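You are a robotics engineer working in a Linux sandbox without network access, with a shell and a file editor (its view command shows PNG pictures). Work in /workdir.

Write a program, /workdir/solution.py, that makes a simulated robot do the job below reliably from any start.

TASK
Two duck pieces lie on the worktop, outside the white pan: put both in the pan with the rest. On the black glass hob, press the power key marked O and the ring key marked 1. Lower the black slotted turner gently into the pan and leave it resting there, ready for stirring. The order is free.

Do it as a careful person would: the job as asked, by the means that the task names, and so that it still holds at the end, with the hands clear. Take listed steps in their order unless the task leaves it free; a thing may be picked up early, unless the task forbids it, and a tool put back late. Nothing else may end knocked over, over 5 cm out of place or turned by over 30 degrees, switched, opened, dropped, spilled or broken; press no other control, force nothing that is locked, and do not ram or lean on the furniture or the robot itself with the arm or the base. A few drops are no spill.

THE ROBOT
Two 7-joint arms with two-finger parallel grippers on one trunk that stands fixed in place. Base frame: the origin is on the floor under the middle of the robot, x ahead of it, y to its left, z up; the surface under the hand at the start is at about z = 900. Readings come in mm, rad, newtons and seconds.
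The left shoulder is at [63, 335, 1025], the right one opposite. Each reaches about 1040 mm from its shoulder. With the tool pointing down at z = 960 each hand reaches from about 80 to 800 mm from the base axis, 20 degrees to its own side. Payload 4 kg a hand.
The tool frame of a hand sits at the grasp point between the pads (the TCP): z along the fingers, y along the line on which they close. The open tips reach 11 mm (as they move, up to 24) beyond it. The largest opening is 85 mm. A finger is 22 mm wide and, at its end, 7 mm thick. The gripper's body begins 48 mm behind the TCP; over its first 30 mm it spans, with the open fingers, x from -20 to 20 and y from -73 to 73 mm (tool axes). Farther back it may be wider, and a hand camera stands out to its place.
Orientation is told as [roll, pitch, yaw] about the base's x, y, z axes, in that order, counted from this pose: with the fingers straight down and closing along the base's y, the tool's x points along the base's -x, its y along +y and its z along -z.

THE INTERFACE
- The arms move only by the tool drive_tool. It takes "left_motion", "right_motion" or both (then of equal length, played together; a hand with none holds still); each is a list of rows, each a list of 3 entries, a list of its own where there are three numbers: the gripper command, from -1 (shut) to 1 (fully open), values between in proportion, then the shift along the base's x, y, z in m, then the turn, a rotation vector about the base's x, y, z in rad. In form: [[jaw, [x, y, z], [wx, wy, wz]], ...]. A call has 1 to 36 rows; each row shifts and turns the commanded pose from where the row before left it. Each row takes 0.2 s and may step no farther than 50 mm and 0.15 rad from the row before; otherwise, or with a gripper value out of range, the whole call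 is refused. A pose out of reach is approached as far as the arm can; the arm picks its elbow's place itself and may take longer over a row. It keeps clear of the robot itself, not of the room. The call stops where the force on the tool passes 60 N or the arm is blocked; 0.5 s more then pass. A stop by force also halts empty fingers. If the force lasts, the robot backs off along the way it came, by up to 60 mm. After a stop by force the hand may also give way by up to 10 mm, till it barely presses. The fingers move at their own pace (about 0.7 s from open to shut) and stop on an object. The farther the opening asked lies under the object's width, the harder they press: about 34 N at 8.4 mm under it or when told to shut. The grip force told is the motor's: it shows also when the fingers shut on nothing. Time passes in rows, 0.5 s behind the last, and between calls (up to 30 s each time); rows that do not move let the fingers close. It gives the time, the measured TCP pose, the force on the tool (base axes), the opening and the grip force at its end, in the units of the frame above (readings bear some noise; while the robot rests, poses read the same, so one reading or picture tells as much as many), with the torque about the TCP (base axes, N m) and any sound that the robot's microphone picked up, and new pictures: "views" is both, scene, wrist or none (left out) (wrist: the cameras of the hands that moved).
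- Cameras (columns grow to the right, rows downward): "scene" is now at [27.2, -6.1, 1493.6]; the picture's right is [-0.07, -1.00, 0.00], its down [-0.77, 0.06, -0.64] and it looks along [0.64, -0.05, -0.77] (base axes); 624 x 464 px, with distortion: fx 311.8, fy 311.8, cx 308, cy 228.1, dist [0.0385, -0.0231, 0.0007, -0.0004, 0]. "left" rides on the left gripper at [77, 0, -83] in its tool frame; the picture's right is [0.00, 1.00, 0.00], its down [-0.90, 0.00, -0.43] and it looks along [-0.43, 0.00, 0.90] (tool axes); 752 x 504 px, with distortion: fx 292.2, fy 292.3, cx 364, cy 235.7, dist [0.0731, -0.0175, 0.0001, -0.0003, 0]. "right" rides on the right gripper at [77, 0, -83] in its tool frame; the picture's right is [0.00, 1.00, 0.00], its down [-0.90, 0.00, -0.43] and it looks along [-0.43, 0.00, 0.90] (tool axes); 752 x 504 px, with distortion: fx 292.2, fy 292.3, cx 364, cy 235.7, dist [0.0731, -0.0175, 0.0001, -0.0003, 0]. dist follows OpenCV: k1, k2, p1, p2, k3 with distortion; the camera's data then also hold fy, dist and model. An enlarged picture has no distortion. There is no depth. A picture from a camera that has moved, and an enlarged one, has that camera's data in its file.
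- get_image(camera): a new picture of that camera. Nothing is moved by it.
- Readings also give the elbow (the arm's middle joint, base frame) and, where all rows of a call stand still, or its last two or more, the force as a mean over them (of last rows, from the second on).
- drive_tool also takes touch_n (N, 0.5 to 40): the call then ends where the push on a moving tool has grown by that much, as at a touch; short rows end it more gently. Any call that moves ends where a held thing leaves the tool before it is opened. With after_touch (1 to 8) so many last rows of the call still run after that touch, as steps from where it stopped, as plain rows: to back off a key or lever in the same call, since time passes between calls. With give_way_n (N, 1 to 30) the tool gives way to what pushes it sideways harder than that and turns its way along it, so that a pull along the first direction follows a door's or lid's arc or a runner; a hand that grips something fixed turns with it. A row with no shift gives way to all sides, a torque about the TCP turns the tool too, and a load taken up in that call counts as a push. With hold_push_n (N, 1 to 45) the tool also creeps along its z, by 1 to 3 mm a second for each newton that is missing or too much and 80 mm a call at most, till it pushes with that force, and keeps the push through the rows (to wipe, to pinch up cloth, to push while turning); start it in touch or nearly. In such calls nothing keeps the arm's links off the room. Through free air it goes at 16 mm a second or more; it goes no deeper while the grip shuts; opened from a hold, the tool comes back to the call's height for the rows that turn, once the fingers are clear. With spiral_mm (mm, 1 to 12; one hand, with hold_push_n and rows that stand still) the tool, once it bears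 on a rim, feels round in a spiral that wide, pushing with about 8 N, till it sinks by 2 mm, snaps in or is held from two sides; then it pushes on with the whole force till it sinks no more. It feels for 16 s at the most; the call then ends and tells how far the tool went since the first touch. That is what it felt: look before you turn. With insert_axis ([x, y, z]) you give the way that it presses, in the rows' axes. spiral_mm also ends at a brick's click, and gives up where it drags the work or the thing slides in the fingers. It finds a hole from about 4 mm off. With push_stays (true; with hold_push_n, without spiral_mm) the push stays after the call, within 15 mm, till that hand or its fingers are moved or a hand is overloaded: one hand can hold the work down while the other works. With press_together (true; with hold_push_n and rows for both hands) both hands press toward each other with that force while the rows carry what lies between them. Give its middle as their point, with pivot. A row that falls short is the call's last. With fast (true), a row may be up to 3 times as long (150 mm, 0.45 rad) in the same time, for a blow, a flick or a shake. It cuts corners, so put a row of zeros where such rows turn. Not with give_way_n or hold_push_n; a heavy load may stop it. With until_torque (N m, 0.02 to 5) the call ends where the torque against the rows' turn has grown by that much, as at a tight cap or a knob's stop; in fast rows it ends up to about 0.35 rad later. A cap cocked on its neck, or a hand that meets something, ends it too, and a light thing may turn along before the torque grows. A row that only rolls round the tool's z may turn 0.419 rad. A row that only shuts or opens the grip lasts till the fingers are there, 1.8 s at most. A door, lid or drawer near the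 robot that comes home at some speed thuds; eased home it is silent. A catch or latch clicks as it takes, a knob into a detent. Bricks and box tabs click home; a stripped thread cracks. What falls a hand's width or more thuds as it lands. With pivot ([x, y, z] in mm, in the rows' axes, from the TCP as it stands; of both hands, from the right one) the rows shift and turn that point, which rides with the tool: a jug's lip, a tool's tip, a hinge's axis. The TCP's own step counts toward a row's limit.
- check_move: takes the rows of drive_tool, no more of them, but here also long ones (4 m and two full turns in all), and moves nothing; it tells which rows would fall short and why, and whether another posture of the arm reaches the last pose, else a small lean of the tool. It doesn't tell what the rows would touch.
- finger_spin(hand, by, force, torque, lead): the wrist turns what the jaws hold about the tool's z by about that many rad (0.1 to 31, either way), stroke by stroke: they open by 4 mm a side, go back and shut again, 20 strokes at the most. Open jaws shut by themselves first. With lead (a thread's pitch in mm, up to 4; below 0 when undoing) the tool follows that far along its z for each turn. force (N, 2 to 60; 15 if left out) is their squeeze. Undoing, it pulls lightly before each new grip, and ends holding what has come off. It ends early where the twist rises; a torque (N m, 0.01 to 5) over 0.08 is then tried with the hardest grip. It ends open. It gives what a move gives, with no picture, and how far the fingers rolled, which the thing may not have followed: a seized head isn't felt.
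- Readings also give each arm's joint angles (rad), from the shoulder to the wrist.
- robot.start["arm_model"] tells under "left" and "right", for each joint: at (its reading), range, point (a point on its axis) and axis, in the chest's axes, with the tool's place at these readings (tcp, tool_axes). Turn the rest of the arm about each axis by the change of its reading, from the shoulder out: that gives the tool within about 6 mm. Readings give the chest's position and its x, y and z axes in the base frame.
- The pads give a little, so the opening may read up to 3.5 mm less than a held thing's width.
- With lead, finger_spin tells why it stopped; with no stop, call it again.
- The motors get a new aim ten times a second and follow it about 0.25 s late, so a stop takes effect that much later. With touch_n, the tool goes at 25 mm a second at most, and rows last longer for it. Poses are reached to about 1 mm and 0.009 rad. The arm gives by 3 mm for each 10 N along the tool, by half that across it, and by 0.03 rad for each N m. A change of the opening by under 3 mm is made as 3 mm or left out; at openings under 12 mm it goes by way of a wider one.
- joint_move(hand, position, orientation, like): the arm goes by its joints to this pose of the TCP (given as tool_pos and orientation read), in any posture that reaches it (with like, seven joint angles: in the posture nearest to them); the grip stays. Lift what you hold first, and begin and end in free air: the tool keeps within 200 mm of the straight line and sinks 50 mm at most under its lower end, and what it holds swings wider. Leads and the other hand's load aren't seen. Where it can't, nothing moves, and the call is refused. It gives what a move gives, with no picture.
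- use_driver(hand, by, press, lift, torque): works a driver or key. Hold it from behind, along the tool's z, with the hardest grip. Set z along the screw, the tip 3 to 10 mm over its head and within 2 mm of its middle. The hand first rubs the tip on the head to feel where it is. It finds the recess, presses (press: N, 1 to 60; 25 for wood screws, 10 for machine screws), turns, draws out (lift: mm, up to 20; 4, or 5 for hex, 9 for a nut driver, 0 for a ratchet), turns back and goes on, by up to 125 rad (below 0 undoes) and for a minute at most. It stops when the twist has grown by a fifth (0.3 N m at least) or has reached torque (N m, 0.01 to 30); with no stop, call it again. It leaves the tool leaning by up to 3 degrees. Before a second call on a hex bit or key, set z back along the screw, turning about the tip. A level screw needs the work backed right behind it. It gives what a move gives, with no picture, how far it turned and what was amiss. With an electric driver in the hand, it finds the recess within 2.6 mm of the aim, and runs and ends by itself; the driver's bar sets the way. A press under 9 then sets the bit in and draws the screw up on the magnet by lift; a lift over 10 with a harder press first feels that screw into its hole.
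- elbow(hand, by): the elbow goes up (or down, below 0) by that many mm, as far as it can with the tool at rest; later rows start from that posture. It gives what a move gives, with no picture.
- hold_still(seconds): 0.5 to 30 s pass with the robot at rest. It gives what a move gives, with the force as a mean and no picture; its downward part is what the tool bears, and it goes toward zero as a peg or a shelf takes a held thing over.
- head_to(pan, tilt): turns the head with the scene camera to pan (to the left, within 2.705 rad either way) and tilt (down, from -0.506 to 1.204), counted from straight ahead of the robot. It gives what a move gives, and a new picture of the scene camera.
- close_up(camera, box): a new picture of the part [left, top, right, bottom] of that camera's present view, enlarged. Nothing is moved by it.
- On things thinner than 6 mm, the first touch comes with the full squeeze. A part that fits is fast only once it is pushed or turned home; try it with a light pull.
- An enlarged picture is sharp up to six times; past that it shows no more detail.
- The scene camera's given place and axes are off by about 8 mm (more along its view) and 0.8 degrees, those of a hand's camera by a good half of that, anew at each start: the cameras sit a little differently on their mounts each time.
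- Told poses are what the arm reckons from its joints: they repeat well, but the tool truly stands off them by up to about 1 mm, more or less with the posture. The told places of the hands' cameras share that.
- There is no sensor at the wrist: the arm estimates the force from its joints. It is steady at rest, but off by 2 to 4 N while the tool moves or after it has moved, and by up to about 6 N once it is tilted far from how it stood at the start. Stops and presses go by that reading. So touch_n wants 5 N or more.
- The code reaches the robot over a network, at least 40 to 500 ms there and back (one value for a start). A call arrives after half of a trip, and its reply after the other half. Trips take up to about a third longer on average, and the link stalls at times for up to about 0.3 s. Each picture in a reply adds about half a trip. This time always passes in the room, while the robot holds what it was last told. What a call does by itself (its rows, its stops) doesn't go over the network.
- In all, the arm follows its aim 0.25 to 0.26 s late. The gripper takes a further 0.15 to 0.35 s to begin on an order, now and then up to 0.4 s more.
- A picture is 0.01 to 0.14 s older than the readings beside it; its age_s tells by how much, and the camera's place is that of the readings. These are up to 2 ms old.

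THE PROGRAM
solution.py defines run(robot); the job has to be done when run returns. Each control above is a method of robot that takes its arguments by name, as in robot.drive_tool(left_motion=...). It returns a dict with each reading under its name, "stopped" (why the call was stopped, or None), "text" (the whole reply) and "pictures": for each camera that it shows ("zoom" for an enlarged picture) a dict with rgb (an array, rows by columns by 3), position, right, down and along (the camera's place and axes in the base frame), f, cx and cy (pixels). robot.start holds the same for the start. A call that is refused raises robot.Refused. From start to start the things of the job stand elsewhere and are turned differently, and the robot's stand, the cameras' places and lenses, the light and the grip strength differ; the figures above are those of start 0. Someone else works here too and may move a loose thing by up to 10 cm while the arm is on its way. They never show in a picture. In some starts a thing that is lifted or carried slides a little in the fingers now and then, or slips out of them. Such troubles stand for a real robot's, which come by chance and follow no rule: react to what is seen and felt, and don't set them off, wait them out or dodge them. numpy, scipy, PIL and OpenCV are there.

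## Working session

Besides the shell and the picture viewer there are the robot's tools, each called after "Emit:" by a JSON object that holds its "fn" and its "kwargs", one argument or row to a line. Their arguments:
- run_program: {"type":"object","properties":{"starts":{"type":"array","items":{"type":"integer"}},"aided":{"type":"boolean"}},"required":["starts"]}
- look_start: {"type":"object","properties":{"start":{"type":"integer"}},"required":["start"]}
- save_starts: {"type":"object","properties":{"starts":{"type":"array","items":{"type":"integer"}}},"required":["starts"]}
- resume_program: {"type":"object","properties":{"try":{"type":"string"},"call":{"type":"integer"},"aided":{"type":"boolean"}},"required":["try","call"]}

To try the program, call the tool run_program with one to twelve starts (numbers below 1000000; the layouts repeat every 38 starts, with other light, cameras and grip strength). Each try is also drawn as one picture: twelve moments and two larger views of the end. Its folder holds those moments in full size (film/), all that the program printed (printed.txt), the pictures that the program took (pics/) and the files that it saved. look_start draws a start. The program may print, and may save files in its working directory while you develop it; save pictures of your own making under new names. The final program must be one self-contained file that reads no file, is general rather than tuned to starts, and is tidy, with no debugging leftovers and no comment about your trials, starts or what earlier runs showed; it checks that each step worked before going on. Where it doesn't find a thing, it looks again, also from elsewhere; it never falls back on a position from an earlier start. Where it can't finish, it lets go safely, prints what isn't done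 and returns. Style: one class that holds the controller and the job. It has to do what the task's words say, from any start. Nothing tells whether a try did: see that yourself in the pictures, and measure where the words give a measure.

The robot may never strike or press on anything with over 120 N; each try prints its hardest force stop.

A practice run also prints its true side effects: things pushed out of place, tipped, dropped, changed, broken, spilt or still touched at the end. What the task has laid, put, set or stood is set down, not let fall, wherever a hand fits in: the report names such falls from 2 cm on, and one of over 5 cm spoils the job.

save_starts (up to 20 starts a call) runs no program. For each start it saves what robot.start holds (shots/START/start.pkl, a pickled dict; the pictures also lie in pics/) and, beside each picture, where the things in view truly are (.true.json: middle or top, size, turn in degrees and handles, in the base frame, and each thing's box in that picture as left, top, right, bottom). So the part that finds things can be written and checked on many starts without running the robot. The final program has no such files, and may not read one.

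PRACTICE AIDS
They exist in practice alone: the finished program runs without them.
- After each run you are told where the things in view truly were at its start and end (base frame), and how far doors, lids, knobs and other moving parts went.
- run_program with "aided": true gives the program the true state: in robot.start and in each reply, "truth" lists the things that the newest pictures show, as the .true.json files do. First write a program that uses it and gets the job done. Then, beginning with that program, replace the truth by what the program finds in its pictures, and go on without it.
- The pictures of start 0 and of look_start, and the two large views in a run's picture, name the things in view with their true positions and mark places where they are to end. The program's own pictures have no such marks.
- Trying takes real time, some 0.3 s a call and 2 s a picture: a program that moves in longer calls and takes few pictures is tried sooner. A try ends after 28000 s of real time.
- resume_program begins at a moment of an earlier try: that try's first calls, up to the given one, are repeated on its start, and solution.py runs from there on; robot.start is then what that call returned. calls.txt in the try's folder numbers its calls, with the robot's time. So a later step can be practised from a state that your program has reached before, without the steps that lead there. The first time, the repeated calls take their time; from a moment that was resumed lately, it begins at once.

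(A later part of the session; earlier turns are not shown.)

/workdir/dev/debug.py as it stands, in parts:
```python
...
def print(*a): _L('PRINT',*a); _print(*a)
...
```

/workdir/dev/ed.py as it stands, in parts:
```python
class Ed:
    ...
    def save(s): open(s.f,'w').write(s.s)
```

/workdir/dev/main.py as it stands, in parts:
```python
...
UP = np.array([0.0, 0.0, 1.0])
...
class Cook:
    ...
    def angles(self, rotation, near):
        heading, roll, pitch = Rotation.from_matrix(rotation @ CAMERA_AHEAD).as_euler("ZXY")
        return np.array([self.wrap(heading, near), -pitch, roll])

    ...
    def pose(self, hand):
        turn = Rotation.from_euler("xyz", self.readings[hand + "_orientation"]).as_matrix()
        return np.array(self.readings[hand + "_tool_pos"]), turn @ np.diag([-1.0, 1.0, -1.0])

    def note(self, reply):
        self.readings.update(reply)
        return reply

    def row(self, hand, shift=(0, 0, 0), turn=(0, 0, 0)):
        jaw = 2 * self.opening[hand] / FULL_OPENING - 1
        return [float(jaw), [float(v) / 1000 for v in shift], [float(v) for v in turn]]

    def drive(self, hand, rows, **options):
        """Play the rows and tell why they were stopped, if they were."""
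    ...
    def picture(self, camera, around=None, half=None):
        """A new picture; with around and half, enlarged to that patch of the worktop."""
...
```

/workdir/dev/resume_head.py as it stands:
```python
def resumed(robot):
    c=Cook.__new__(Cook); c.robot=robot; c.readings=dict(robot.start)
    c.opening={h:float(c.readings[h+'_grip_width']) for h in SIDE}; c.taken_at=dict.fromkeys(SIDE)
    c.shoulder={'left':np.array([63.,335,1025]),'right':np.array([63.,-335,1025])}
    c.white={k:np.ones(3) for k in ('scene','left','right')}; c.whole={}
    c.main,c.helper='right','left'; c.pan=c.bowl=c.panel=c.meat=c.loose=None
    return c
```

```bash
cd /workdir && for s in 81 90 91; do echo == $s; sed -n 18,95p runs/027_start$s/calls.txt | cut -c1-200; done | head -260
```

```text
== 81
18 46.0 s drive_tool
19 47.2 s drive_tool
20 48.8 s drive_tool
21 50.4 s drive_tool
22 51.9 s drive_tool
23 53.3 s drive_tool
24 54.8 s drive_tool
25 56.5 s drive_tool
26 57.9 s drive_tool
27 59.7 s drive_tool
28 63.0 s drive_tool
29 63.1 s get_image
30 65.3 s drive_tool
31 66.9 s drive_tool
32 71.9 s drive_tool
33 73.1 s drive_tool
34 74.8 s drive_tool
35 76.4 s drive_tool
36 76.5 s get_image
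37 79.6 s drive_tool
38 82.3 s joint_move
39 82.5 s get_image
40 85.4 s drive_tool
41 85.5 s get_image
42 88.0 s drive_tool
43 88.1 s get_image
44 89.9 s drive_tool
45 94.8 s drive_tool
46 95.6 s drive_tool
47 96.8 s drive_tool
48 98.3 s drive_tool
49 99.8 s drive_tool
50 101.4 s drive_tool
51 103.3 s drive_tool
52 104.3 s drive_tool
53 106.1 s drive_tool
54 109.0 s drive_tool
55 109.2 s get_image
56 111.3 s drive_tool
57 113.0 s drive_tool
58 114.6 s drive_tool
59 117.6 s drive_tool
60 120.1 s joint_move
61 124.7 s drive_tool
62 124.9 s get_image
63 128.8 s drive_tool
64 131.3 s joint_move
65 131.4 s get_image
66 131.7 s get_image
67 139.1 s drive_tool
68 139.3 s get_image
69 143.4 s drive_tool
70 143.6 s get_image
71 146.3 s drive_tool
72 148.2 s drive_tool
73 153.3 s drive_tool
74 154.3 s drive_tool
75 156.2 s drive_tool
76 156.3 s get_image
77 159.6 s drive_tool
78 162.2 s drive_tool
79 162.3 s get_image
80 164.0 s drive_tool
81 166.0 s drive_tool
82 172.7 s drive_tool
83 174.2 s drive_tool
84 175.5 s drive_tool
85 177.5 s drive_tool
86 179.1 s drive_tool
87 179.2 s get_image
88 183.8 s drive_tool
89 183.9 s get_image
90 185.1 s close_up
91 187.0 s drive_tool
92 189.0 s drive_tool
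93 192.6 s drive_tool
94 193.8 s drive_tool
95 195.4 s drive_tool
== 90
18 43.5 s drive_tool
19 44.6 s drive_tool
20 46.1 s drive_tool
21 48.1 s drive_tool
22 49.8 s drive_tool
23 51.4 s drive_tool
24 53.0 s drive_tool
25 54.6 s drive_tool
26 56.3 s drive_tool
27 58.9 s drive_tool
28 60.8 s drive_tool
29 63.6 s drive_tool
30 63.8 s get_image
31 66.1 s drive_tool
32 67.8 s drive_tool
33 72.6 s drive_tool
34 73.4 s drive_tool
35 75.3 s drive_tool
36 78.0 s drive_tool
37 80.7 s joint_move
38 84.6 s drive_tool
39 84.8 s get_image
40 88.1 s drive_tool
41 90.7 s joint_move
42 90.9 s get_image
43 96.7 s drive_tool
44 97.0 s get_image
45 100.3 s drive_tool
46 100.5 s get_image
47 102.5 s drive_tool
48 107.4 s drive_tool
49 108.3 s drive_tool
50 109.7 s drive_tool
51 111.3 s drive_tool
52 112.9 s drive_tool
53 114.5 s drive_tool
54 116.1 s drive_tool
55 118.1 s drive_tool
56 119.7 s drive_tool
57 121.3 s drive_tool
58 123.1 s drive_tool
59 124.4 s drive_tool
60 126.3 s drive_tool
61 131.0 s drive_tool
62 131.2 s get_image
63 133.8 s drive_tool
64 135.5 s drive_tool
65 140.8 s drive_tool
66 142.5 s drive_tool
67 144.0 s drive_tool
68 145.8 s drive_tool
69 147.9 s drive_tool
70 148.1 s get_image
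71 151.3 s drive_tool
72 154.2 s joint_move
73 154.4 s get_image
74 154.8 s get_image
75 160.9 s drive_tool
76 161.1 s get_image
77 165.0 s drive_tool
78 165.2 s get_image
79 168.0 s drive_tool
80 169.9 s drive_tool
81 175.0 s drive_tool
82 176.1 s drive_tool
83 178.1 s drive_tool
84 181.0 s drive_tool
85 185.7 s drive_tool
86 188.0 s drive_tool
87 192.3 s drive_tool
88 193.8 s drive_tool
89 196.6 s drive_tool
90 200.7 s drive_tool
91 203.5 s joint_move
92 203.7 s get_image
93 210.7 s drive_tool
94 210.9 s get_image
95 214.3 s drive_tool
== 91
18 45.4 s drive_tool
19 46.2 s drive_tool
20 47.7 s drive_tool
21 49.2 s drive_tool
22 50.9 s drive_tool
23 52.4 s drive_tool
24 53.9 s drive_tool
25 55.5 s drive_tool
26 57.1 s drive_tool
27 58.6 s drive_tool
28 60.4 s drive_tool
29 64.8 s drive_tool
30 65.0 s get_image
31 68.0 s drive_tool
32 69.7 s drive_tool
33 75.3 s drive_tool
34 77.0 s drive_tool
35 78.2 s drive_tool
36 79.8 s drive_tool
37 82.3 s drive_tool
38 82.5 s get_image
39 86.2 s drive_tool
40 89.0 s joint_move
41 89.1 s get_image
42 92.4 s drive_tool
43 92.6 s get_image
44 94.7 s drive_tool
45 94.8 s get_image
46 96.7 s drive_tool
47 101.8 s drive_tool
48 102.7 s drive_tool
49 104.0 s drive_tool
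50 105.6 s drive_tool
51 107.1 s drive_tool
52 108.9 s drive_tool
53 110.1 s drive_tool
54 112.0 s drive_tool
55 114.4 s drive_tool
56 117.1 s joint_move
57 117.2 s get_image
58 119.8 s drive_tool
59 120.0 s get_image
60 121.7 s drive_tool
61 121.8 s get_image
62 123.7 s drive_tool
63 128.8 s drive_tool
64 129.6 s drive_tool
65 131.1 s drive_tool
66 132.8 s drive_tool
67 134.4 s drive_tool
68 135.9 s drive_tool
69 137.4 s drive_tool
70 138.5 s drive_tool
71 140.4 s drive_tool
72 143.2 s drive_tool
73 143.4 s get_image
74 145.6 s drive_tool
75 147.2 s drive_tool
76 152.1 s drive_tool
77 153.8 s drive_tool
78 155.0 s drive_tool
79 157.4 s drive_tool
80 159.1 s drive_tool
81 159.2 s get_image
82 162.2 s drive_tool
83 164.8 s joint_move
84 165.0 s get_image
85 165.3 s get_image
86 171.9 s drive_tool
87 172.1 s get_image
88 175.9 s drive_tool
89 176.0 s get_image
90 178.8 s drive_tool
91 180.8 s drive_tool
92 185.8 s drive_tool
93 186.8 s drive_tool
94 188.8 s drive_tool
95 188.9 s get_image
```

View /workdir/runs/027_start90/film.png

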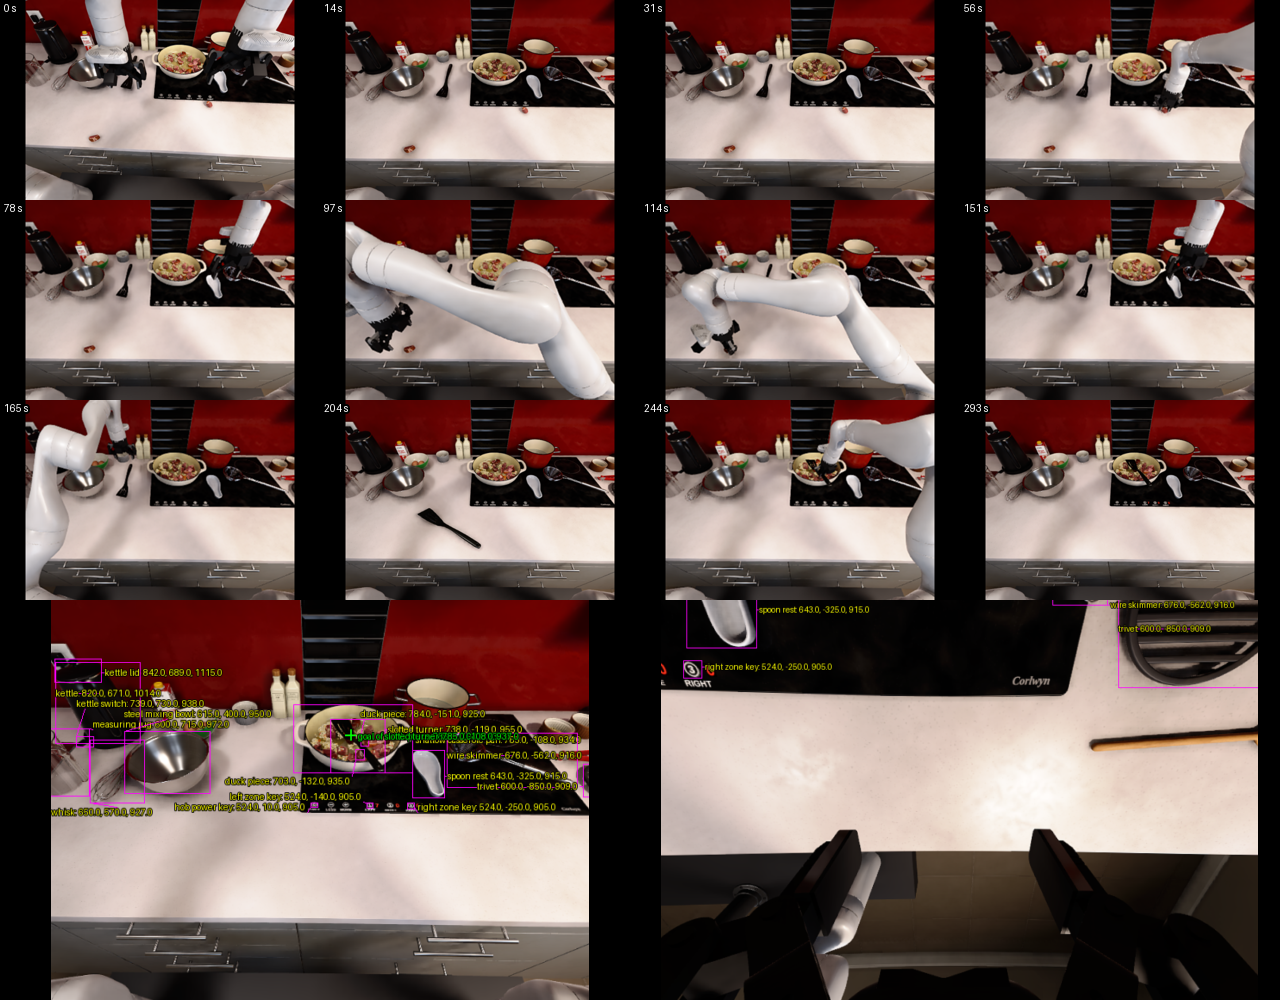

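```bash
cd /workdir && cat dev/resume_head.py && echo ------- && cat dev/exp.py && echo ------- && cat dev/debug.py && echo ---- && cat dev/off.py
```

```text
def resumed(robot):
    c=Cook.__new__(Cook); c.robot=robot; c.readings=dict(robot.start)
    c.opening={h:float(c.readings[h+'_grip_width']) for h in SIDE}; c.taken_at=dict.fromkeys(SIDE)
    c.shoulder={'left':np.array([63.,335,1025]),'right':np.array([63.,-335,1025])}
    c.white={k:np.ones(3) for k in ('scene','left','right')}; c.whole={}
    c.main,c.helper='right','left'; c.pan=c.bowl=c.panel=c.meat=c.loose=None
    return c
-------

def run(robot):
    import pickle
    c=resumed(robot); h='right'; out=[]
    def show(tag):
        s=c.picture(h); r=c.readings
        p,R=c.pose(h)
        d=[(t['centre'],t['yaw'],t['tilt']) for t in r.get('truth',[]) if t['name']=='slotted turner']
        print(tag,p.round(1),np.degrees(c.angles(R,0)).round(0),'w',c.readings[h+'_grip_width'],'g',c.readings[h+'_gripper_force'],d)
        out.append(s)
    c.opening[h]=0.; c.taken_at[h]=c.pose(h)
    show('shut')
    c.move(h,np.r_[c.pose(h)[0][:2],HOVER],step=15); show('up')
    pickle.dump(out,open('out.pkl','wb'))
-------


# ---- debug wrapper (development only)
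import pickle as _pk, time as _tm, functools as _ft, traceback as _tb
_log=[]; _shots=[]; _T0=_tm.time()
def _L(*a): _log.append(' '.join(str(x) for x in a))
def _r(v):
    if isinstance(v,dict): return 'shot%s'%v.get('id','')
    if isinstance(v,np.ndarray):
        if v.shape==(3,3):
            h,r,p=Rotation.from_matrix(v@CAMERA_AHEAD).as_euler('ZXY',degrees=True); return 'R(%.0f,%.0f,%.0f)'%(h,-p,r)
        return '['+','.join('%.0f'%x for x in v)+']' if v.ndim==1 and v.size<4 else '~'
    if isinstance(v,(list,tuple)): return '('+' '.join(_r(x) for x in v)+')'
    if isinstance(v,(float,np.floating)): return '%.2f'%v
    return str(v)
def _wrap(name):
    f=getattr(Cook,name)
    def g(self,*a,**k):
        t=_tm.process_time()
        r=f(self,*a,**k)
        _L('  ',name,_r([x for x in a if isinstance(x,(str,dict))]),'->',_r(r),'cpu%.1f'%(_tm.process_time()-t)); return r
    setattr(Cook,name,g)
for _n in ['find_pan','find_bowl','find_panel','find_turner','find_turner_in_pan','find_ducks','plan_duck_grip','plan_duck_spot','plan_turner_grip','plan_turner_rest','turner_rests_in_pan','turner_shift','map_pan']: _wrap(_n)
_hs=Cook.hob_state
def _hob(d):
    r=_hs(d); _L('   hob',[int(x.sum()) for x in d],[round(float(cv2.matchTemplate(np.pad(d[0],8),i,cv2.TM_CCORR_NORMED).max()),2) for i in d[1:]],r); return r
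Cook.hob_state=staticmethod(_hob)
_pic=Cook.picture
def _picture(self,camera,*a):
    s=_pic(self,camera,*a); s['id']=len(_shots)
    _shots.append(dict(s,rgb=cv2.imencode('.jpg',np.clip(s['rgb']*self.white[camera]+.5,0,255).astype(np.uint8),[1,97])[1],white=self.white[camera],camera=camera,truth=self.readings.get('truth'),pan=self.pan,bowl=self.bowl,panel=self.panel,caller=_tb.extract_stack()[-3].name+'/'+_tb.extract_stack()[-2].name))
    return s
Cook.picture=_picture
class _Rob:
    def __init__(s,r): s.r=r; s.start=r.start; s.Refused=r.Refused; s.n=0
    def __getattr__(s,name):
        f=getattr(s.r,name)
        def g(**k):
            if _tm.time()-_T0>5400: raise RuntimeError('real time guard')
            try: o=f(**k)
            except s.Refused as e: _L('REFUSED',name,str(e)[:300]); raise
            s.n+=1
            if o.get('time',0)>800: raise RuntimeError('sim time guard')
            if name=='joint_move':
                h=k['hand']; _L(s.n,'%.0fs'%o['time'],'rt%.0f'%(_tm.time()-_T0),h[0],'joint_move',o[h+'_tool_pos'],'q',np.round(o[h+'_joint angles'],1).tolist(),o['stopped'] or '')
            if name=='drive_tool':
                h='left' if 'left_motion' in k else 'right'
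                who=[x.name for x in _tb.extract_stack()[:-1] if x.name not in ('drive','g')][-2:]
                _L(s.n,'%.0fs'%o['time'],'rt%.0f'%(_tm.time()-_T0),h[0],'/'.join(who),len(k[h+'_motion']),o[h+'_tool_pos'],'F',o[h+'_ft_force'],'w',o[h+'_grip_width'],'g',o[h+'_gripper_force'],'q',np.round(o[h+'_joint angles'],1).tolist(),(o['stopped'] or '')[:150],[l for l in o['text'].split('\n') if 'sound' in l or 'heard' in l] or '')
            for t in o.get('truth',[]):
                if t['name']=='slotted turner' or (t['name']=='duck piece' and t['size'] in ([36,30,29],[31,39,25])):
                    key=t['name']+str(t['size']); v=(t['centre'],t['yaw'],t['tilt'],t['foot_top_z'])
                    if s.__dict__.get(key)!=v: s.__dict__[key]=v; _L('      TRUE',t['name'][:7],t['size'][0],*v)
            return o
        return g
_print=print
def print(*a): _L('PRINT',*a); _print(*a)
def run(robot):
    try: Cook(_Rob(robot)).run()
    except Exception: _L(_tb.format_exc()); raise
    finally:
        open('log.txt','w').write('\n'.join(_log)+'\n'); _pk.dump(_shots,open('shots.pkl','wb'))
----
import sys,json,pickle,time,numpy as np,cv2
sys.path.insert(0,'dev')
from main import *
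class R: pass
def truth(s):
    th={}
    for c in ['scene','left','right']:
        for t in json.load(open(f'shots/{s%38}/pics/000_{c}.true.json'))['things']:
            if t['name']=='duck piece':
                if t['foot_top_z'][0]<903: th['duck%d'%t['size'][0]]=t
            else: th[t['name']]=t
    k=np.array(th['hob power key']['centre'])
    return dict(pan=np.array(th['shallow casserole pan']['centre']),panel=k-[0,130,0],bowl=k+[91,390,0],turner=np.array(th['slotted turner']['centre']),yaw=th['slotted turner']['yaw'],ducks=[np.array(th[k]['centre']) for k in th if k.startswith('duck')])
def cook(s):
    r=R(); r.start=pickle.load(open(f'shots/{s}/start.pkl','rb')); return Cook(r)
def shot(c,cam):
    p=c.robot.start['pictures'][cam]; p=dict(p,rgb=p['rgb']/c.white[cam])
    if cam!='scene': p['gripper']=(*c.pose(cam),85.)
    return p
import glob,re
def runshots(d):
    S=pickle.load(open(d+'/shots.pkl','rb'))
    for s in S: s['raw']=cv2.imdecode(s['rgb'],1); s['rgb']=s['raw']/s['white']
    return S
_c=None
def bare(s=None):
    global _c
    _c=_c or cook(0)
    if s is not None: _c.pan,_c.bowl,_c.panel=s['pan'],s['bowl'],s['panel']
    return _c
def up(v):  # top view -> upright image
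    return np.clip(v[::-1,::-1],0,255).astype(np.uint8).copy()
def sheet(ims,cols,name='dev/v.png'):
    h=max(i.shape[0] for i in ims); w=max(i.shape[1] for i in ims)
    ims=[np.pad(i if i.ndim==3 else np.dstack([i]*3),((0,h-i.shape[0]+2),(0,w-i.shape[1]+2),(0,0))) for i in ims]
    while len(ims)%cols: ims.append(ims[0]*0)
    cv2.imwrite(name,np.vstack([np.hstack(ims[k:k+cols]) for k in range(0,len(ims),cols)])[...,::-1])
```

```bash
cd /workdir && python3 - <<'E'
from PIL import Image
def crop(p, box, s=2):
    im=Image.open(p).convert('RGB').crop(box); return im.resize((im.width*s,im.height*s),Image.LANCZOS)
box=(214,100,514,400)
ims=[crop(f'runs/027_start90/pics/{n}_right.png',box) for n in ('012','021','039','051')]
ims+=[crop(f'runs/027_start81/pics/{n}_right.png',box) for n in ('046','055','070','079')]
W=Image.new('RGB',(4*450,2*450))
for i,im in enumerate(ims): W.paste(im.resize((450,450)),((i%4)*450,(i//4)*450))
W.save('dev/v.png')
E
```

```text
(no output)
```

View /workdir/dev/v.png

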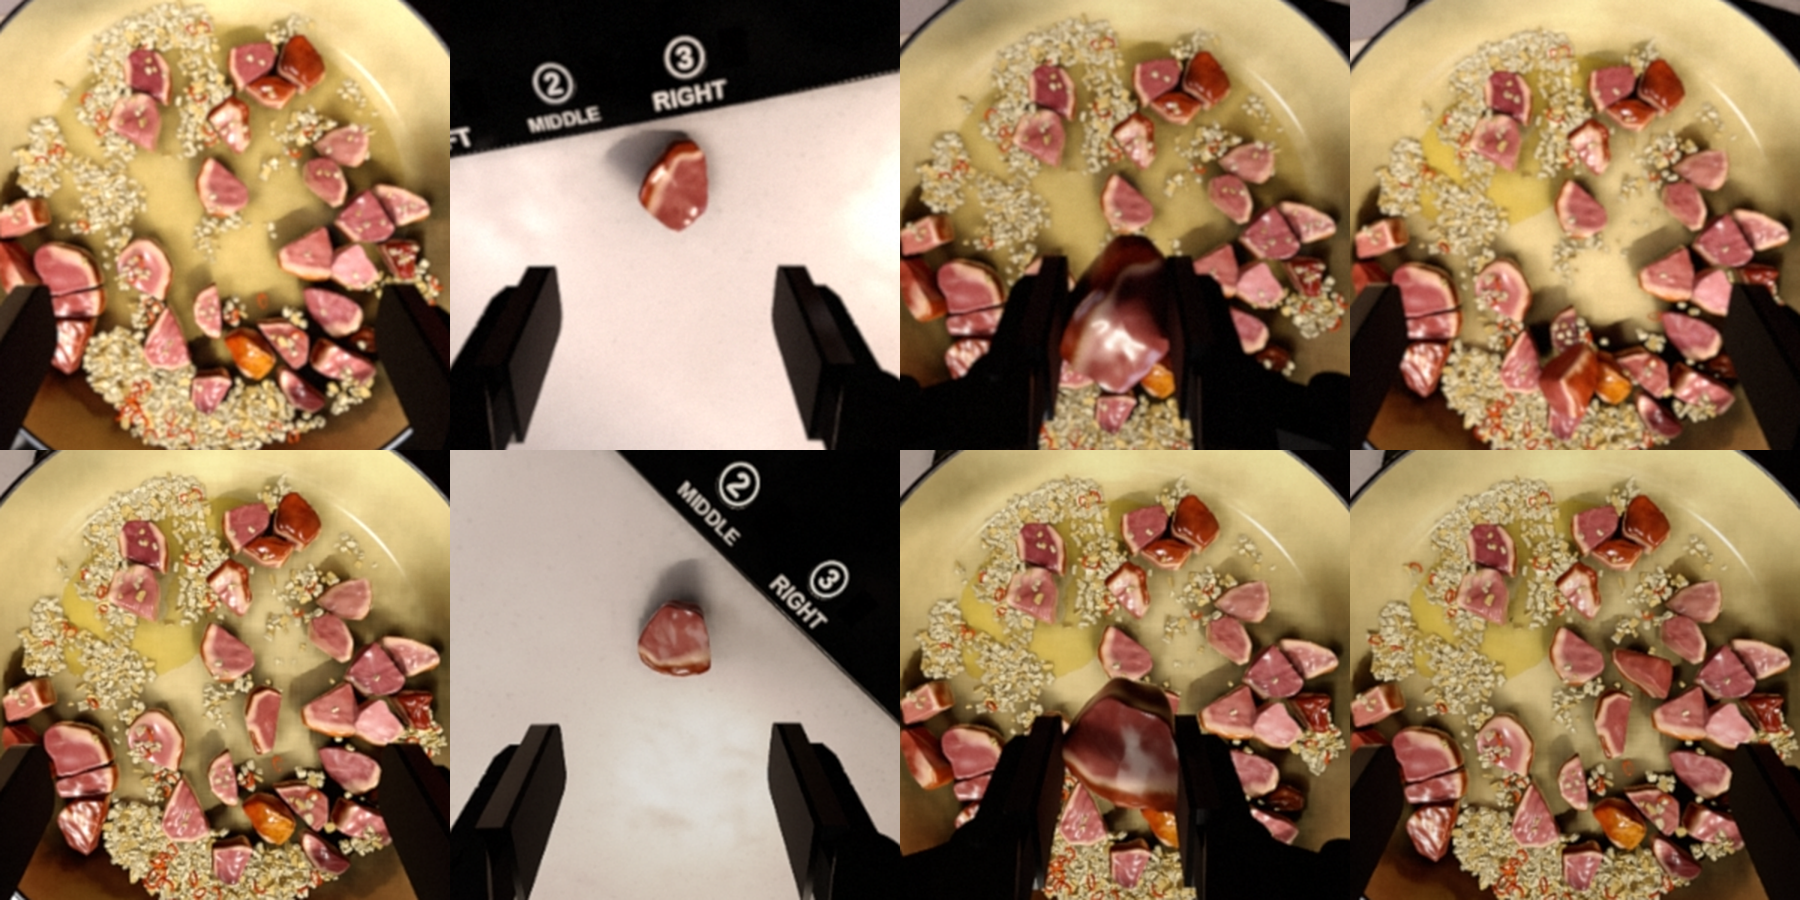

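```bash
cd /workdir && cat > dev/exp.py <<'E'


def run(robot):
    import pickle
    c=resumed(robot); h='right'; out=[]
    print({k:v for k,v in robot.start.items() if k in ('stopped','right_grip_width','right_gripper_force','right_tool_pos','right_ft_force')})
    print(robot.start.get('text','')[:600])
    def show(tag):
        s=c.picture(h); r=c.readings
        p,R=c.pose(h)
        d=[(t['size'][0],t['centre'],t['yaw'],t['tilt']) for t in r.get('truth',[]) if t['name']=='duck piece' and t['size'] in ([36,30,29],[31,39,25])]
        print(tag,p.round(1),np.degrees(c.angles(R,0)).round(0),'w',c.readings[h+'_grip_width'],'g',c.readings[h+'_gripper_force'],d)
        out.append(s)
    show('now')
    pickle.dump(out,open('out.pkl','wb'))
E
cat dev/main.py dev/resume_head.py dev/exp.py > solution.py
```

```text
(no output)
```

Emit:
{"fn": "resume_program", "kwargs": {
  "try": "027_start90",
  "call": 33,
  "aided": true
}}

```text
start 90: the program ran to its end; ended at 73 s after 1 calls; force stops 0; side effects: duck is still touched; picture: runs/028_start90/film.png
truly, at the start (base frame, mm): duck piece middle [267.0, 287.0, 914.0], turned 146.0 degrees; shallow casserole pan middle [785.0, -108.0, 934.0], turned -90.0 degrees; duck piece middle [473.0, -237.0, 912.0], turned 66.0 degrees; hob power key middle [524.0, 10.0, 905.0], slid to -0.0 (shut 0.0, open 2.0); left zone key middle [524.0, -140.0, 905.0], slid to -0.0 (shut 0.0, open 2.0); slotted turner middle [703.0, 202.0, 916.0], turned 179.0 degrees; minus key middle [524.0, -35.0, 905.0], slid to -0.0 (shut 0.0, open 2.0); middle zone key middle [524.0, -195.0, 905.0], slid to -0.0 (shut 0.0, open 2.0); plus key middle [524.0, -75.0, 905.0], slid to -0.0 (shut 0.0, open 2.0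); right zone key middle [524.0, -250.0, 905.0], slid to -0.0 (shut 0.0, open 2.0); steel mixing bowl middle [615.0, 400.0, 950.0], turned -90.0 degrees; duck piece middle [684.0, -44.0, 924.0], turned -90.0 degrees; duck piece middle [714.0, -5.0, 924.0], turned -90.0 degrees
truly, at the end (base frame, mm): duck piece middle [267.0, 287.0, 914.0], turned 146.0 degrees; shallow casserole pan middle [785.0, -108.0, 934.0], turned -90.0 degrees; duck piece middle [760.0, -139.0, 922.0], turned 81.0 degrees; hob power key middle [524.0, 10.0, 905.0], slid to -0.0 (shut 0.0, open 2.0); left zone key middle [524.0, -140.0, 905.0], slid to -0.0 (shut 0.0, open 2.0); slotted turner middle [703.0, 202.0, 916.0], turned 179.0 degrees; duck piece middle [725.0, -121.0, 918.0], turned -90.0 degrees; duck piece middle [778.0, -171.0, 918.0], turned -89.0 degrees; duck piece middle [720.0, -167.0, 920.0], turned -90.0 degrees; duck piece middle [705.0, -151.0, 923.0], turned -90.0 degrees; duck piece middle [797.0, -107.0, 918.0], turned -90.0 degrees; duck piece middle [743.0, -192.0, 922.0], turned -90.0 degrees; duck piece middle [776.0, -199.0, 925.0], turned -89.0 degrees; duck piece middle [739.0, -75.0, 919.0], turned -90.0 degrees; duck piece middle [701.0, -105.0, 919.0], turned -90.0 degrees; duck piece middle [821.0, -165.0, 923.0], turned -90.0 degrees
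truly, parts that move: hob power key slides from 0 (shut) to 2 (open) mm: -0 at the start, -0 to -0 on the way, -0 at the end; left zone key slides from 0 (shut) to 2 (open) mm: -0 at the start, -0 to -0 on the way, -0 at the end; minus key slides from 0 (shut) to 2 (open) mm: -0 at the start, -0 to -0 on the way, -0 at the end; middle zone key slides from 0 (shut) to 2 (open) mm: -0 at the start, -0 to -0 on the way, -0 at the end; plus key slides from 0 (shut) to 2 (open) mm: -0 at the start, -0 to -0 on the way, -0 at the end; right zone key slides from 0 (shut) to 2 (open) mm: -0 at the start, -0 to -0 on the way, -0 at the end; kettle switch turns from 0 (shut) to 14 (open) degrees: 0 at the start, 0 to 0 on the way, 0 at the end; kettle lid turns from 0 (shut) to 82 (open) degrees: -0 at the start, -0 to -0 on the way, -0 at the end
{'stopped': "stopped in row 20 (right hand): the force on the tool changed by as much as was asked; the commanded pose now lies on the row's line, as far along as the tool got", 'right_tool_pos': [754.7, -138.1, 947.6], 'right_ft_force': [-0.5, -0.5, 2.4], 'right_grip_width': 27.9, 'right_gripper_force': 23.1}
time: 72.6
left_tool_pos: [449.7, 559.9, 1159.6]
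left_orientation: [0.0, 0.002, -3.138]
left_ft_force: [-0.5, 0.3, -0.3]
left_torque: [-0.16, 0.13, 0.09]
left_grip_width: 85.3
left_gripper_force: 0.0
left_joint angles: [-0.136, 0.372, 0.67, 1.093, -0.232, 1.745, 0.728]
left_elbow: [214.1, 358.0, 1414.9]
right_tool_pos: [754.7, -138.1, 947.6]
right_orientation: [-0.004, 0.269, -3.091]
right_ft_force: [-0.5, -0.5, 2.4]
right_torque: [0.03, -0.17, 0.22]
right_grip_width: 27.9
right_gripper_force: 23.1
right_joint angles: [0.421, 0.906, 0.358, 0.815, -0.253, 1.192, -0.117]
right_elbow: [365.9, -19
now [ 754.7 -138.1  947.6] [ 3. 15.  0.] w 27.9 g 23.1 [(36.0, [267.0, 287.0, 914.0], 146.0, 0), (31.0, [757.0, -139.0, 935.0], 80.0, 15)]
```

```bash
cd /workdir && cat > dev/exp.py <<'E'


def run(robot):
    import pickle
    c=resumed(robot); h='right'; out=[]
    def show(tag):
        s=c.picture(h); r=c.readings
        p,R=c.pose(h)
        d=[(t['centre'],t['yaw'],t['tilt'],t['foot_top_z']) for t in r.get('truth',[]) if t['name']=='duck piece' and t['size'] in ([31,39,25],)]
        print(tag,r['time'],p.round(1),np.degrees(c.angles(R,0)).round(0),'F',r[h+'_ft_force'],'w',c.readings[h+'_grip_width'],'g',c.readings[h+'_gripper_force'],d)
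        out.append(s)
    print(robot.start['right_grip_width'], robot.start['right_gripper_force'])
    import json
    c.opening[h]=OPEN
    show('now')
    for i in range(12):
        c.drive(h,[c.row(h,-UP*1.5)]*2)
        show(i)
    pickle.dump(out,open('out.pkl','wb'))
E
ls runs/027_start90; head -c 600 runs/027_start90/pics/039_right.json; ls runs/028_start90; grep -c . runs/028_start90/calls.txt
```

```text
calls.txt
film
film.png
pics
printed.txt
solution.py
{"position": [779.8, -106.9, 1197.5], "right": [0.2958, -0.9553, 0.0017], "down": [-0.9526, -0.2951, -0.0735], "along": [0.0707, 0.02, -0.9973], "f": 292.2, "cx": 364.0, "cy": 235.7, "fy": 292.3, "dist": [0.0731, -0.0175, 0.0001, -0.0003, 0], "model": "radial", "age_s": 0.024}calls.txt
film
film.png
out.pkl
pics
printed.txt
solution.py
34
```

```bash
cd /workdir && sed -n 1,20p runs/027_start90/calls.txt; ls runs | grep -v 027 | head -100 | tr '\n' ' '; grep -l "close_lightly" runs/*/log.txt | wc -l
```

```text
1 6.0 s joint_move
2 12.4 s joint_move
3 13.7 s head_to
4 14.1 s get_image
5 17.1 s drive_tool
6 17.3 s get_image
7 20.4 s joint_move
8 24.3 s drive_tool
9 24.5 s get_image
10 27.7 s drive_tool
11 30.4 s joint_move
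12 30.6 s get_image
13 33.8 s drive_tool
14 34.0 s get_image
15 36.2 s drive_tool
16 36.4 s get_image
17 38.4 s drive_tool
18 43.5 s drive_tool
19 44.6 s drive_tool
20 46.1 s drive_tool
003_start0 004_start26 005_start2 006_start2 007_start0 007_start10 007_start2 008_start10 008_start2 009_start1 009_start10 009_start3 009_start30 009_start36 009_start7 010_start3 010_start30 010_start4 010_start9 011_start3 011_start30 012_start10 012_start29 012_start3 012_start30 012_start34 012_start7 013_start3 014_start34 015_start29 016_start3 016_start42 016_start45 016_start50 016_start57 016_start66 016_start67 016_start68 016_start72 016_start74 017_start39 017_start40 017_start42 017_start43 017_start46 017_start49 017_start51 017_start54 017_start59 017_start63 018_start38 018_start41 018_start44 018_start47 018_start48 018_start52 018_start53 018_start55 018_start56 018_start58 018_start60 018_start61 019_start104 019_start105 019_start106 019_start112 019_start62 019_start64 019_start65 019_start69 019_start70 019_start71 019_start73 019_start75 020_start105 021_start105 022_start105 023_start105 024_start64 025_start105 025_start64 025_start77 025_start80 025_start83 025_start86 025_start89 025_start92 026_start80 026_start83 026_start86 026_start89 026_start92 028_start90 45
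```

```bash
cd /workdir && for d in runs/025_* runs/026_*; do echo == $d; grep -E "place_duck|close_lightly|pick_duck/rise|rise/move|TRUE duck" $d/log.txt | awk '{ $3=""; print }' | sed -E 's/ q \[[^]]*\]//' | cut -c1-150 | grep -E "place_duck" ; done 2>/dev/null | head -120
```

```text
== runs/025_start105
31 70s  r place_duck/move 6 [759.2, -186.0, 1010.3] F [-0.3, -1.3, 0.5] w 29.9 g 7.3
32 72s  r place_duck/move 5 [760.4, -186.7, 973.3] F [0.6, -1.4, -1.3] w 29.9 g 6.7
33 76s  r place_duck/lower 22 [761.1, -186.5, 947.9] F [0.2, -0.4, 1.9] w 29.9 g 6.8 stopped in row 21 (right hand): the force on the tool changed by 
34 78s  r place_duck/lower 6 [760.8, -186.5, 947.8] F [1.2, -1.8, -0.3] w 29.9 g 7.2 stopped in row 6 (right hand): the force on the tool changed by a
61 131s  r place_duck/move 9 [747.6, -198.2, 1009.8] F [0.7, -1.2, 0.7] w 20.0 g 6.6
62 133s  r place_duck/move 5 [748.9, -198.7, 973.9] F [1.0, -0.7, -0.9] w 20.0 g 6.4
63 138s  r place_duck/lower 23 [749.6, -198.6, 950.2] F [0.0, -0.8, 1.4] w 20.0 g 6.6 stopped in row 19 (right hand): the force on the tool changed by
64 140s  r place_duck/lower 8 [749.3, -198.7, 948.1] F [0.9, -1.4, 0.2] w 20.0 g 5.7 stopped in row 6 (right hand): the force on the tool changed by a
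65 142s  r place_duck/lower 6 [748.5, -197.9, 944.2] F [0.6, -1.5, 0.0] w 20.0 g 6.6 stopped in row 6 (right hand): the force on the tool changed by a
66 144s  r place_duck/lower 4 [749.3, -198.7, 942.2] F [1.5, -0.5, -0.3] w 20.0 g 6.2 stopped in row 4 (right hand): the force on the tool changed by 
67 145s  r place_duck/lower 3 [749.0, -198.5, 941.5] F [1.1, -1.1, 3.1] w 20.0 g 6.3
== runs/025_start64
31 68s  r place_duck/move 6 [759.3, -138.4, 1009.7] F [1.1, -2.5, 0.8] w 20.5 g 4.1
32 69s  r place_duck/move 5 [758.5, -137.3, 975.1] F [2.0, -1.0, -0.2] w 20.5 g 3.5
33 74s  r place_duck/lower 23 [758.9, -137.9, 948.2] F [0.4, -0.8, 1.7] w 20.5 g 3.3 stopped in row 20 (right hand): the force on the tool changed by 
34 76s  r place_duck/lower 6 [758.9, -138.0, 948.0] F [0.3, -1.4, 1.3] w 20.5 g 3.7 stopped in row 5 (right hand): the force on the tool changed by as
60 125s  r place_duck/move 7 [757.4, -116.6, 1010.7] F [2.8, -1.1, -0.7] w 28.8 g 5.8
61 127s  r place_duck/move 5 [757.9, -118.3, 973.0] F [1.5, -2.5, 0.9] w 28.8 g 5.4
62 131s  r place_duck/lower 22 [758.0, -118.1, 957.2] F [2.1, -1.7, 2.1] w 28.8 g 5.6 stopped in row 16 (right hand): the force on the tool changed by
63 133s  r place_duck/lower 12 [758.1, -118.2, 957.2] F [1.6, -1.2, 2.6] w 28.8 g 5.1 stopped in row 6 (right hand): the force on the tool changed by 
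== runs/025_start77
27 56s  r place_duck/move 6 [808.2, -184.3, 1009.5] F [1.2, -1.3, 2.6] w 37.2 g 6.3
28 58s  r place_duck/move 5 [809.3, -183.7, 973.6] F [1.6, 0.8, 3.2] w 37.2 g 6.3
29 63s  r place_duck/lower 23 [809.7, -183.1, 948.5] F [3.0, 2.6, 2.1] w 37.2 g 6.2 stopped in row 23 (right hand): the force on the tool changed by a
30 65s  r place_duck/lower 7 [809.9, -183.8, 948.4] F [2.7, 1.3, 1.1] w 37.2 g 6.1 stopped in row 7 (right hand): the force on the tool changed by as 
55 106s  r place_duck/move 6 [847.5, -195.2, 1009.8] F [0.9, -0.1, 3.9] w 20.4 g 5.9
56 108s  r place_duck/move 5 [848.5, -194.4, 972.8] F [1.5, 3.0, 3.6] w 20.4 g 6.0
57 113s  r place_duck/lower 23 [849.4, -194.6, 947.3] F [0.6, 2.1, 3.5] w 20.4 g 5.6 stopped in row 23 (right hand): the force on the tool changed by 
58 115s  r place_duck/lower 7 [849.4, -194.7, 946.8] F [0.3, 2.0, 3.1] w 20.4 g 6.2 stopped in row 6 (right hand): the force on the tool changed by as
== runs/025_start80
52 101s  r place_duck/move 7 [793.2, -196.4, 1009.9] F [-0.3, 1.1, 0.3] w 29.6 g 8.9
53 103s  r place_duck/move 5 [794.8, -194.8, 973.1] F [-0.5, 0.0, 0.3] w 29.6 g 9.4
54 108s  r place_duck/lower 22 [795.2, -195.3, 946.0] F [1.2, -0.4, 1.0] w 29.6 g 8.6 stopped in row 22 (right hand): the force on the tool changed by
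55 110s  r place_duck/lower 6 [794.7, -195.3, 945.5] F [0.0, -0.7, 1.2] w 29.6 g 8.8 stopped in row 6 (right hand): the force on the tool changed by a
79 156s  r place_duck/move 6 [764.6, -182.9, 1010.1] F [0.4, -1.1, -1.2] w 20.4 g 6.5
80 158s  r place_duck/move 5 [763.6, -183.8, 973.6] F [-0.5, -0.2, -0.3] w 20.4 g 6.3
81 163s  r place_duck/lower 22 [763.4, -183.3, 944.4] F [-0.3, -0.4, 0.9] w 20.4 g 7.3 stopped in row 21 (right hand): the force on the tool changed b
82 164s  r place_duck/lower 4 [763.4, -183.3, 944.4] F [0.0, -0.5, 1.2] w 20.4 g 6.8 stopped in row 3 (right hand): the force on the tool changed by a
== runs/025_start83
30 60s  r place_duck/move 7 [800.0, -242.9, 1011.2] F [1.5, 1.2, -0.3] w 20.0 g 8.6
31 62s  r place_duck/move 5 [799.9, -242.1, 973.4] F [1.3, 1.2, 1.8] w 20.0 g 8.7
32 66s  r place_duck/lower 22 [799.8, -242.4, 943.2] F [0.7, -0.2, 6.1] w 20.0 g 8.6
81 143s  r place_duck/move 6 [761.4, -233.3, 1009.5] F [0.9, 0.8, -0.5] w 29.7 g 4.2
82 145s  r place_duck/move 5 [762.7, -232.4, 973.8] F [-0.2, 1.7, 1.4] w 29.7 g 4.3
83 150s  r place_duck/lower 22 [763.1, -232.6, 948.0] F [1.5, 0.2, 1.0] w 29.7 g 4.1 stopped in row 22 (right hand): the force on the tool changed by 
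84 151s  r place_duck/lower 6 [763.1, -232.6, 947.9] F [0.9, 1.2, 0.9] w 29.7 g 3.7 stopped in row 5 (right hand): the force on the tool changed by as
== runs/025_start86
51 100s  r place_duck/move 6 [804.2, -141.3, 1010.0] F [1.1, -1.0, 0.4] w 28.8 g 7.7
52 102s  r place_duck/move 5 [805.0, -141.1, 972.6] F [0.7, 0.8, 2.9] w 28.8 g 6.8
53 107s  r place_duck/lower 22 [805.4, -140.6, 948.5] F [-0.2, -1.6, 2.5] w 28.8 g 6.8 stopped in row 21 (right hand): the force on the tool changed b
54 108s  r place_duck/lower 7 [804.7, -140.8, 948.6] F [0.1, -1.6, 4.7] w 28.8 g 7.7 stopped in row 5 (right hand): the force on the tool changed by a
81 159s  r place_duck/move 6 [806.6, -142.2, 1011.1] F [0.0, 0.2, 2.8] w 19.9 g 7.1
82 160s  r place_duck/move 5 [807.0, -142.5, 972.6] F [-1.0, -1.5, 4.4] w 19.9 g 6.8
83 166s  r place_duck/lower 22 [807.5, -142.9, 945.9] F [-0.6, -0.3, 1.9] w 19.9 g 7.0 stopped in row 22 (right hand): the force on the tool changed b
84 167s  r place_duck/lower 5 [807.3, -142.6, 944.8] F [-0.4, -0.1, 2.1] w 19.9 g 6.7 stopped in row 4 (right hand): the force on the tool changed by 
== runs/025_start89
35 72s  r place_duck/move 6 [753.7, -187.7, 1010.9] F [1.0, -0.3, -0.7] w 20.9 g 4.9
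36 74s  r place_duck/move 5 [754.4, -188.8, 973.5] F [0.2, -0.5, -0.5] w 20.9 g 5.4
37 78s  r place_duck/lower 22 [754.6, -188.5, 947.1] F [0.2, -0.6, 0.6] w 20.9 g 4.7 stopped in row 21 (right hand): the force on the tool changed by 
38 80s  r place_duck/lower 6 [754.7, -188.7, 946.9] F [0.3, -0.9, 0.8] w 20.9 g 4.9 stopped in row 5 (right hand): the force on the tool changed by as
== runs/025_start92
31 64s  r place_duck/move 6 [759.9, -236.3, 1010.3] F [-0.4, 0.8, 0.1] w 20.0 g 5.4
32 66s  r place_duck/move 5 [760.6, -235.5, 973.9] F [0.2, -0.5, 0.9] w 20.0 g 5.2
33 71s  r place_duck/lower 23 [760.3, -235.0, 944.2] F [-0.5, 0.4, 1.8] w 20.0 g 5.6 stopped in row 23 (right hand): the force on the tool changed by 
34 72s  r place_duck/lower 4 [760.2, -235.2, 944.3] F [-0.6, 0.4, 1.7] w 20.0 g 5.1 stopped in row 3 (right hand): the force on the tool changed by as
100 188s  r place_duck/move 9 [808.1, -237.3, 1011.3] F [-0.1, 0.1, -0.4] w 39.2 g 8.5
101 190s  r place_duck/move 5 [808.2, -236.4, 973.4] F [-0.3, -0.4, 1.3] w 39.2 g 8.9
102 195s  r place_duck/lower 23 [808.6, -237.3, 939.7] F [-0.7, -0.1, 2.6] w 39.2 g 7.4
== runs/026_start80
32 65s  r place_duck/move 6 [755.9, -191.4, 1010.0] F [-0.7, -0.2, 0.1] w 29.6 g 7.4
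33 67s  r place_duck/move 5 [754.8, -191.3, 973.2] F [-0.5, -0.5, 0.5] w 29.6 g 7.1
34 72s  r place_duck/lower 22 [756.2, -191.4, 947.4] F [1.4, -0.5, 1.0] w 29.6 g 7.2 stopped in row 22 (right hand): the force on the tool changed by 
35 74s  r place_duck/lower 6 [756.2, -191.4, 947.4] F [1.0, -1.1, 1.3] w 29.6 g 7.3 stopped in row 5 (right hand): the force on the tool changed by as
62 125s  r place_duck/move 6 [801.0, -195.6, 1010.1] F [0.3, -1.1, -0.3] w 20.0 g 9.5
63 127s  r place_duck/move 5 [801.0, -196.0, 972.4] F [-0.3, 0.1, 0.9] w 20.0 g 9.2
64 132s  r place_duck/lower 22 [801.9, -195.2, 949.9] F [0.6, 0.4, -0.1] w 20.0 g 9.5 stopped in row 20 (right hand): the force on the tool changed by
65 134s  r place_duck/lower 8 [801.6, -195.9, 938.8] F [0.1, 0.2, -0.3] w 20.0 g 9.7
== runs/026_start83
28 58s  r place_duck/move 7 [798.6, -242.9, 1010.0] F [1.8, 0.4, 0.2] w 20.5 g 6.7
29 59s  r place_duck/move 5 [797.8, -242.7, 973.5] F [2.3, 0.5, 1.9] w 20.5 g 7.1
30 64s  r place_duck/lower 22 [798.5, -243.1, 942.6] F [0.7, 0.1, 5.6] w 20.5 g 7.4
58 108s  r place_duck/move 6 [760.8, -234.8, 1009.6] F [1.1, 1.8, 0.6] w 30.8 g 5.6
59 110s  r place_duck/move 5 [761.0, -233.8, 973.3] F [-0.4, 1.2, 1.2] w 30.8 g 5.4
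60 114s  r place_duck/lower 22 [761.2, -233.8, 948.1] F [0.2, 0.8, 2.4] w 30.8 g 5.7 stopped in row 20 (right hand): the force on the tool changed by 
61 116s  r place_duck/lower 6 [761.4, -234.0, 947.9] F [1.1, 1.0, 0.7] w 30.8 g 5.6 stopped in row 5 (right hand): the force on the tool changed by as
== runs/026_start86
74 137s  r place_duck/move 6 [804.6, -140.7, 1010.2] F [-0.8, -0.5, 4.6] w 30.8 g 8.6
75 139s  r place_duck/move 5 [805.0, -138.0, 973.0] F [-0.4, 1.1, 3.8] w 30.8 g 8.6
76 144s  r place_duck/lower 22 [806.2, -138.1, 947.9] F [-0.5, 0.2, 5.0] w 30.8 g 8.3 stopped in row 21 (right hand): the force on the tool changed by
77 146s  r place_duck/lower 7 [806.4, -138.1, 947.8] F [-1.4, -0.2, 4.0] w 30.8 g 8.7 stopped in row 6 (right hand): the force on the tool changed by 
105 197s  r place_duck/move 6 [806.4, -141.7, 1010.1] F [-0.4, 0.2, 3.5] w 19.9 g 6.3
106 199s  r place_duck/move 5 [806.7, -142.0, 972.2] F [-1.6, -0.6, 2.2] w 19.9 g 6.2
107 204s  r place_duck/lower 22 [806.8, -141.4, 946.3] F [0.9, 0.3, 2.3] w 19.9 g 6.1 stopped in row 21 (right hand): the force on the tool changed by
108 206s  r place_duck/lower 6 [806.6, -141.7, 945.1] F [0.0, 0.5, 2.4] w 19.9 g 6.0 stopped in row 5 (right hand): the force on the tool changed by a
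== runs/026_start89
29 58s  r place_duck/move 6 [752.9, -186.7, 1009.8] F [0.8, -0.6, -0.7] w 31.0 g 3.1
30 59s  r place_duck/move 5 [753.4, -186.1, 974.4] F [0.6, -0.8, -0.4] w 31.0 g 3.6
31 64s  r place_duck/lower 23 [754.0, -186.6, 947.5] F [1.1, -0.4, 0.5] w 31.0 g 4.1 stopped in row 21 (right hand): the force on the tool changed by 
32 65s  r place_duck/lower 6 [754.0, -186.6, 947.4] F [0.2, -0.9, 0.6] w 31.0 g 3.7 stopped in row 5 (right hand): the force on the tool changed by as
90 161s  r place_duck/move 6 [797.5, -191.6, 1009.5] F [-0.2, -0.7, -0.6] w 23.8 g 6.9
91 162s  r place_duck/move 5 [798.8, -191.4, 974.0] F [1.1, -0.9, -0.3] w 23.8 g 6.6
92 167s  r place_duck/lower 23 [799.3, -191.5, 946.6] F [0.3, -2.4, 2.0] w 23.8 g 6.9 stopped in row 21 (right hand): the force on the tool changed by
93 169s  r place_duck/lower 6 [799.2, -191.4, 946.5] F [0.4, -0.9, 1.9] w 23.8 g 7.1 stopped in row 6 (right hand): the force on the tool changed by a
== runs/026_start92
31 66s  r place_duck/move 6 [756.1, -234.8, 1012.5] F [-1.0, -0.9, -0.4] w 20.0 g 7.9
32 67s  r place_duck/move 5 [755.3, -235.7, 972.5] F [-1.1, -1.2, 0.8] w 20.0 g 7.7
33 73s  r place_duck/lower 22 [755.1, -236.1, 942.1] F [-1.5, -0.3, 1.5] w 20.0 g 7.3 stopped in row 22 (right hand): the force on the tool changed by
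34 74s  r place_duck/lower 3 [754.8, -235.9, 941.7] F [-1.7, -0.1, 3.6] w 20.0 g 7.4
59 117s  r place_duck/move 6 [796.9, -245.8, 1008.7] F [-2.1, -1.4, 0.2] w 30.8 g 7.8
60 118s  r place_duck/move 5 [798.3, -246.4, 973.6] F [-0.2, -0.6, 1.0] w 30.8 g 7.8
61 123s  r place_duck/lower 23 [797.8, -246.0, 951.2] F [-0.2, 0.5, 1.3] w 30.8 g 7.3 stopped in row 20 (right hand): the force on the tool changed by
62 125s  r place_duck/lower 9 [799.0, -246.1, 950.9] F [-0.2, 0.9, 1.3] w 30.8 g 7.6 stopped in row 6 (right hand): the force on the tool changed by a
```

```bash
cd /workdir && cat > dev/exp.py <<'E'


def run(robot):
    import pickle
    c=resumed(robot); h='right'; out=[]
    print({k:v for k,v in robot.start.items() if k in ('stopped','right_grip_width','right_gripper_force','right_tool_pos','right_ft_force')})
    def show(tag):
        s=c.picture(h); r=c.readings
        p,R=c.pose(h)
        d=[(t['centre'],t['yaw'],t['tilt'],t['foot_top_z']) for t in r.get('truth',[]) if t['name']=='duck piece' and t['size'] in ([31,39,25],)]
        print(tag,r.get('time'),p.round(1),np.degrees(c.angles(R,0)).round(0),'F',r[h+'_ft_force'],'w',c.readings[h+'_grip_width'],'g',c.readings[h+'_gripper_force'],d)
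        out.append(s)
    show('now')
    for i in range(3):
        c.note(robot.hold_still(seconds=1.0)); show(i)
    pickle.dump(out,open('out.pkl','wb'))
E
cat dev/main.py dev/resume_head.py dev/exp.py > solution.py
```

```text
(no output)
```

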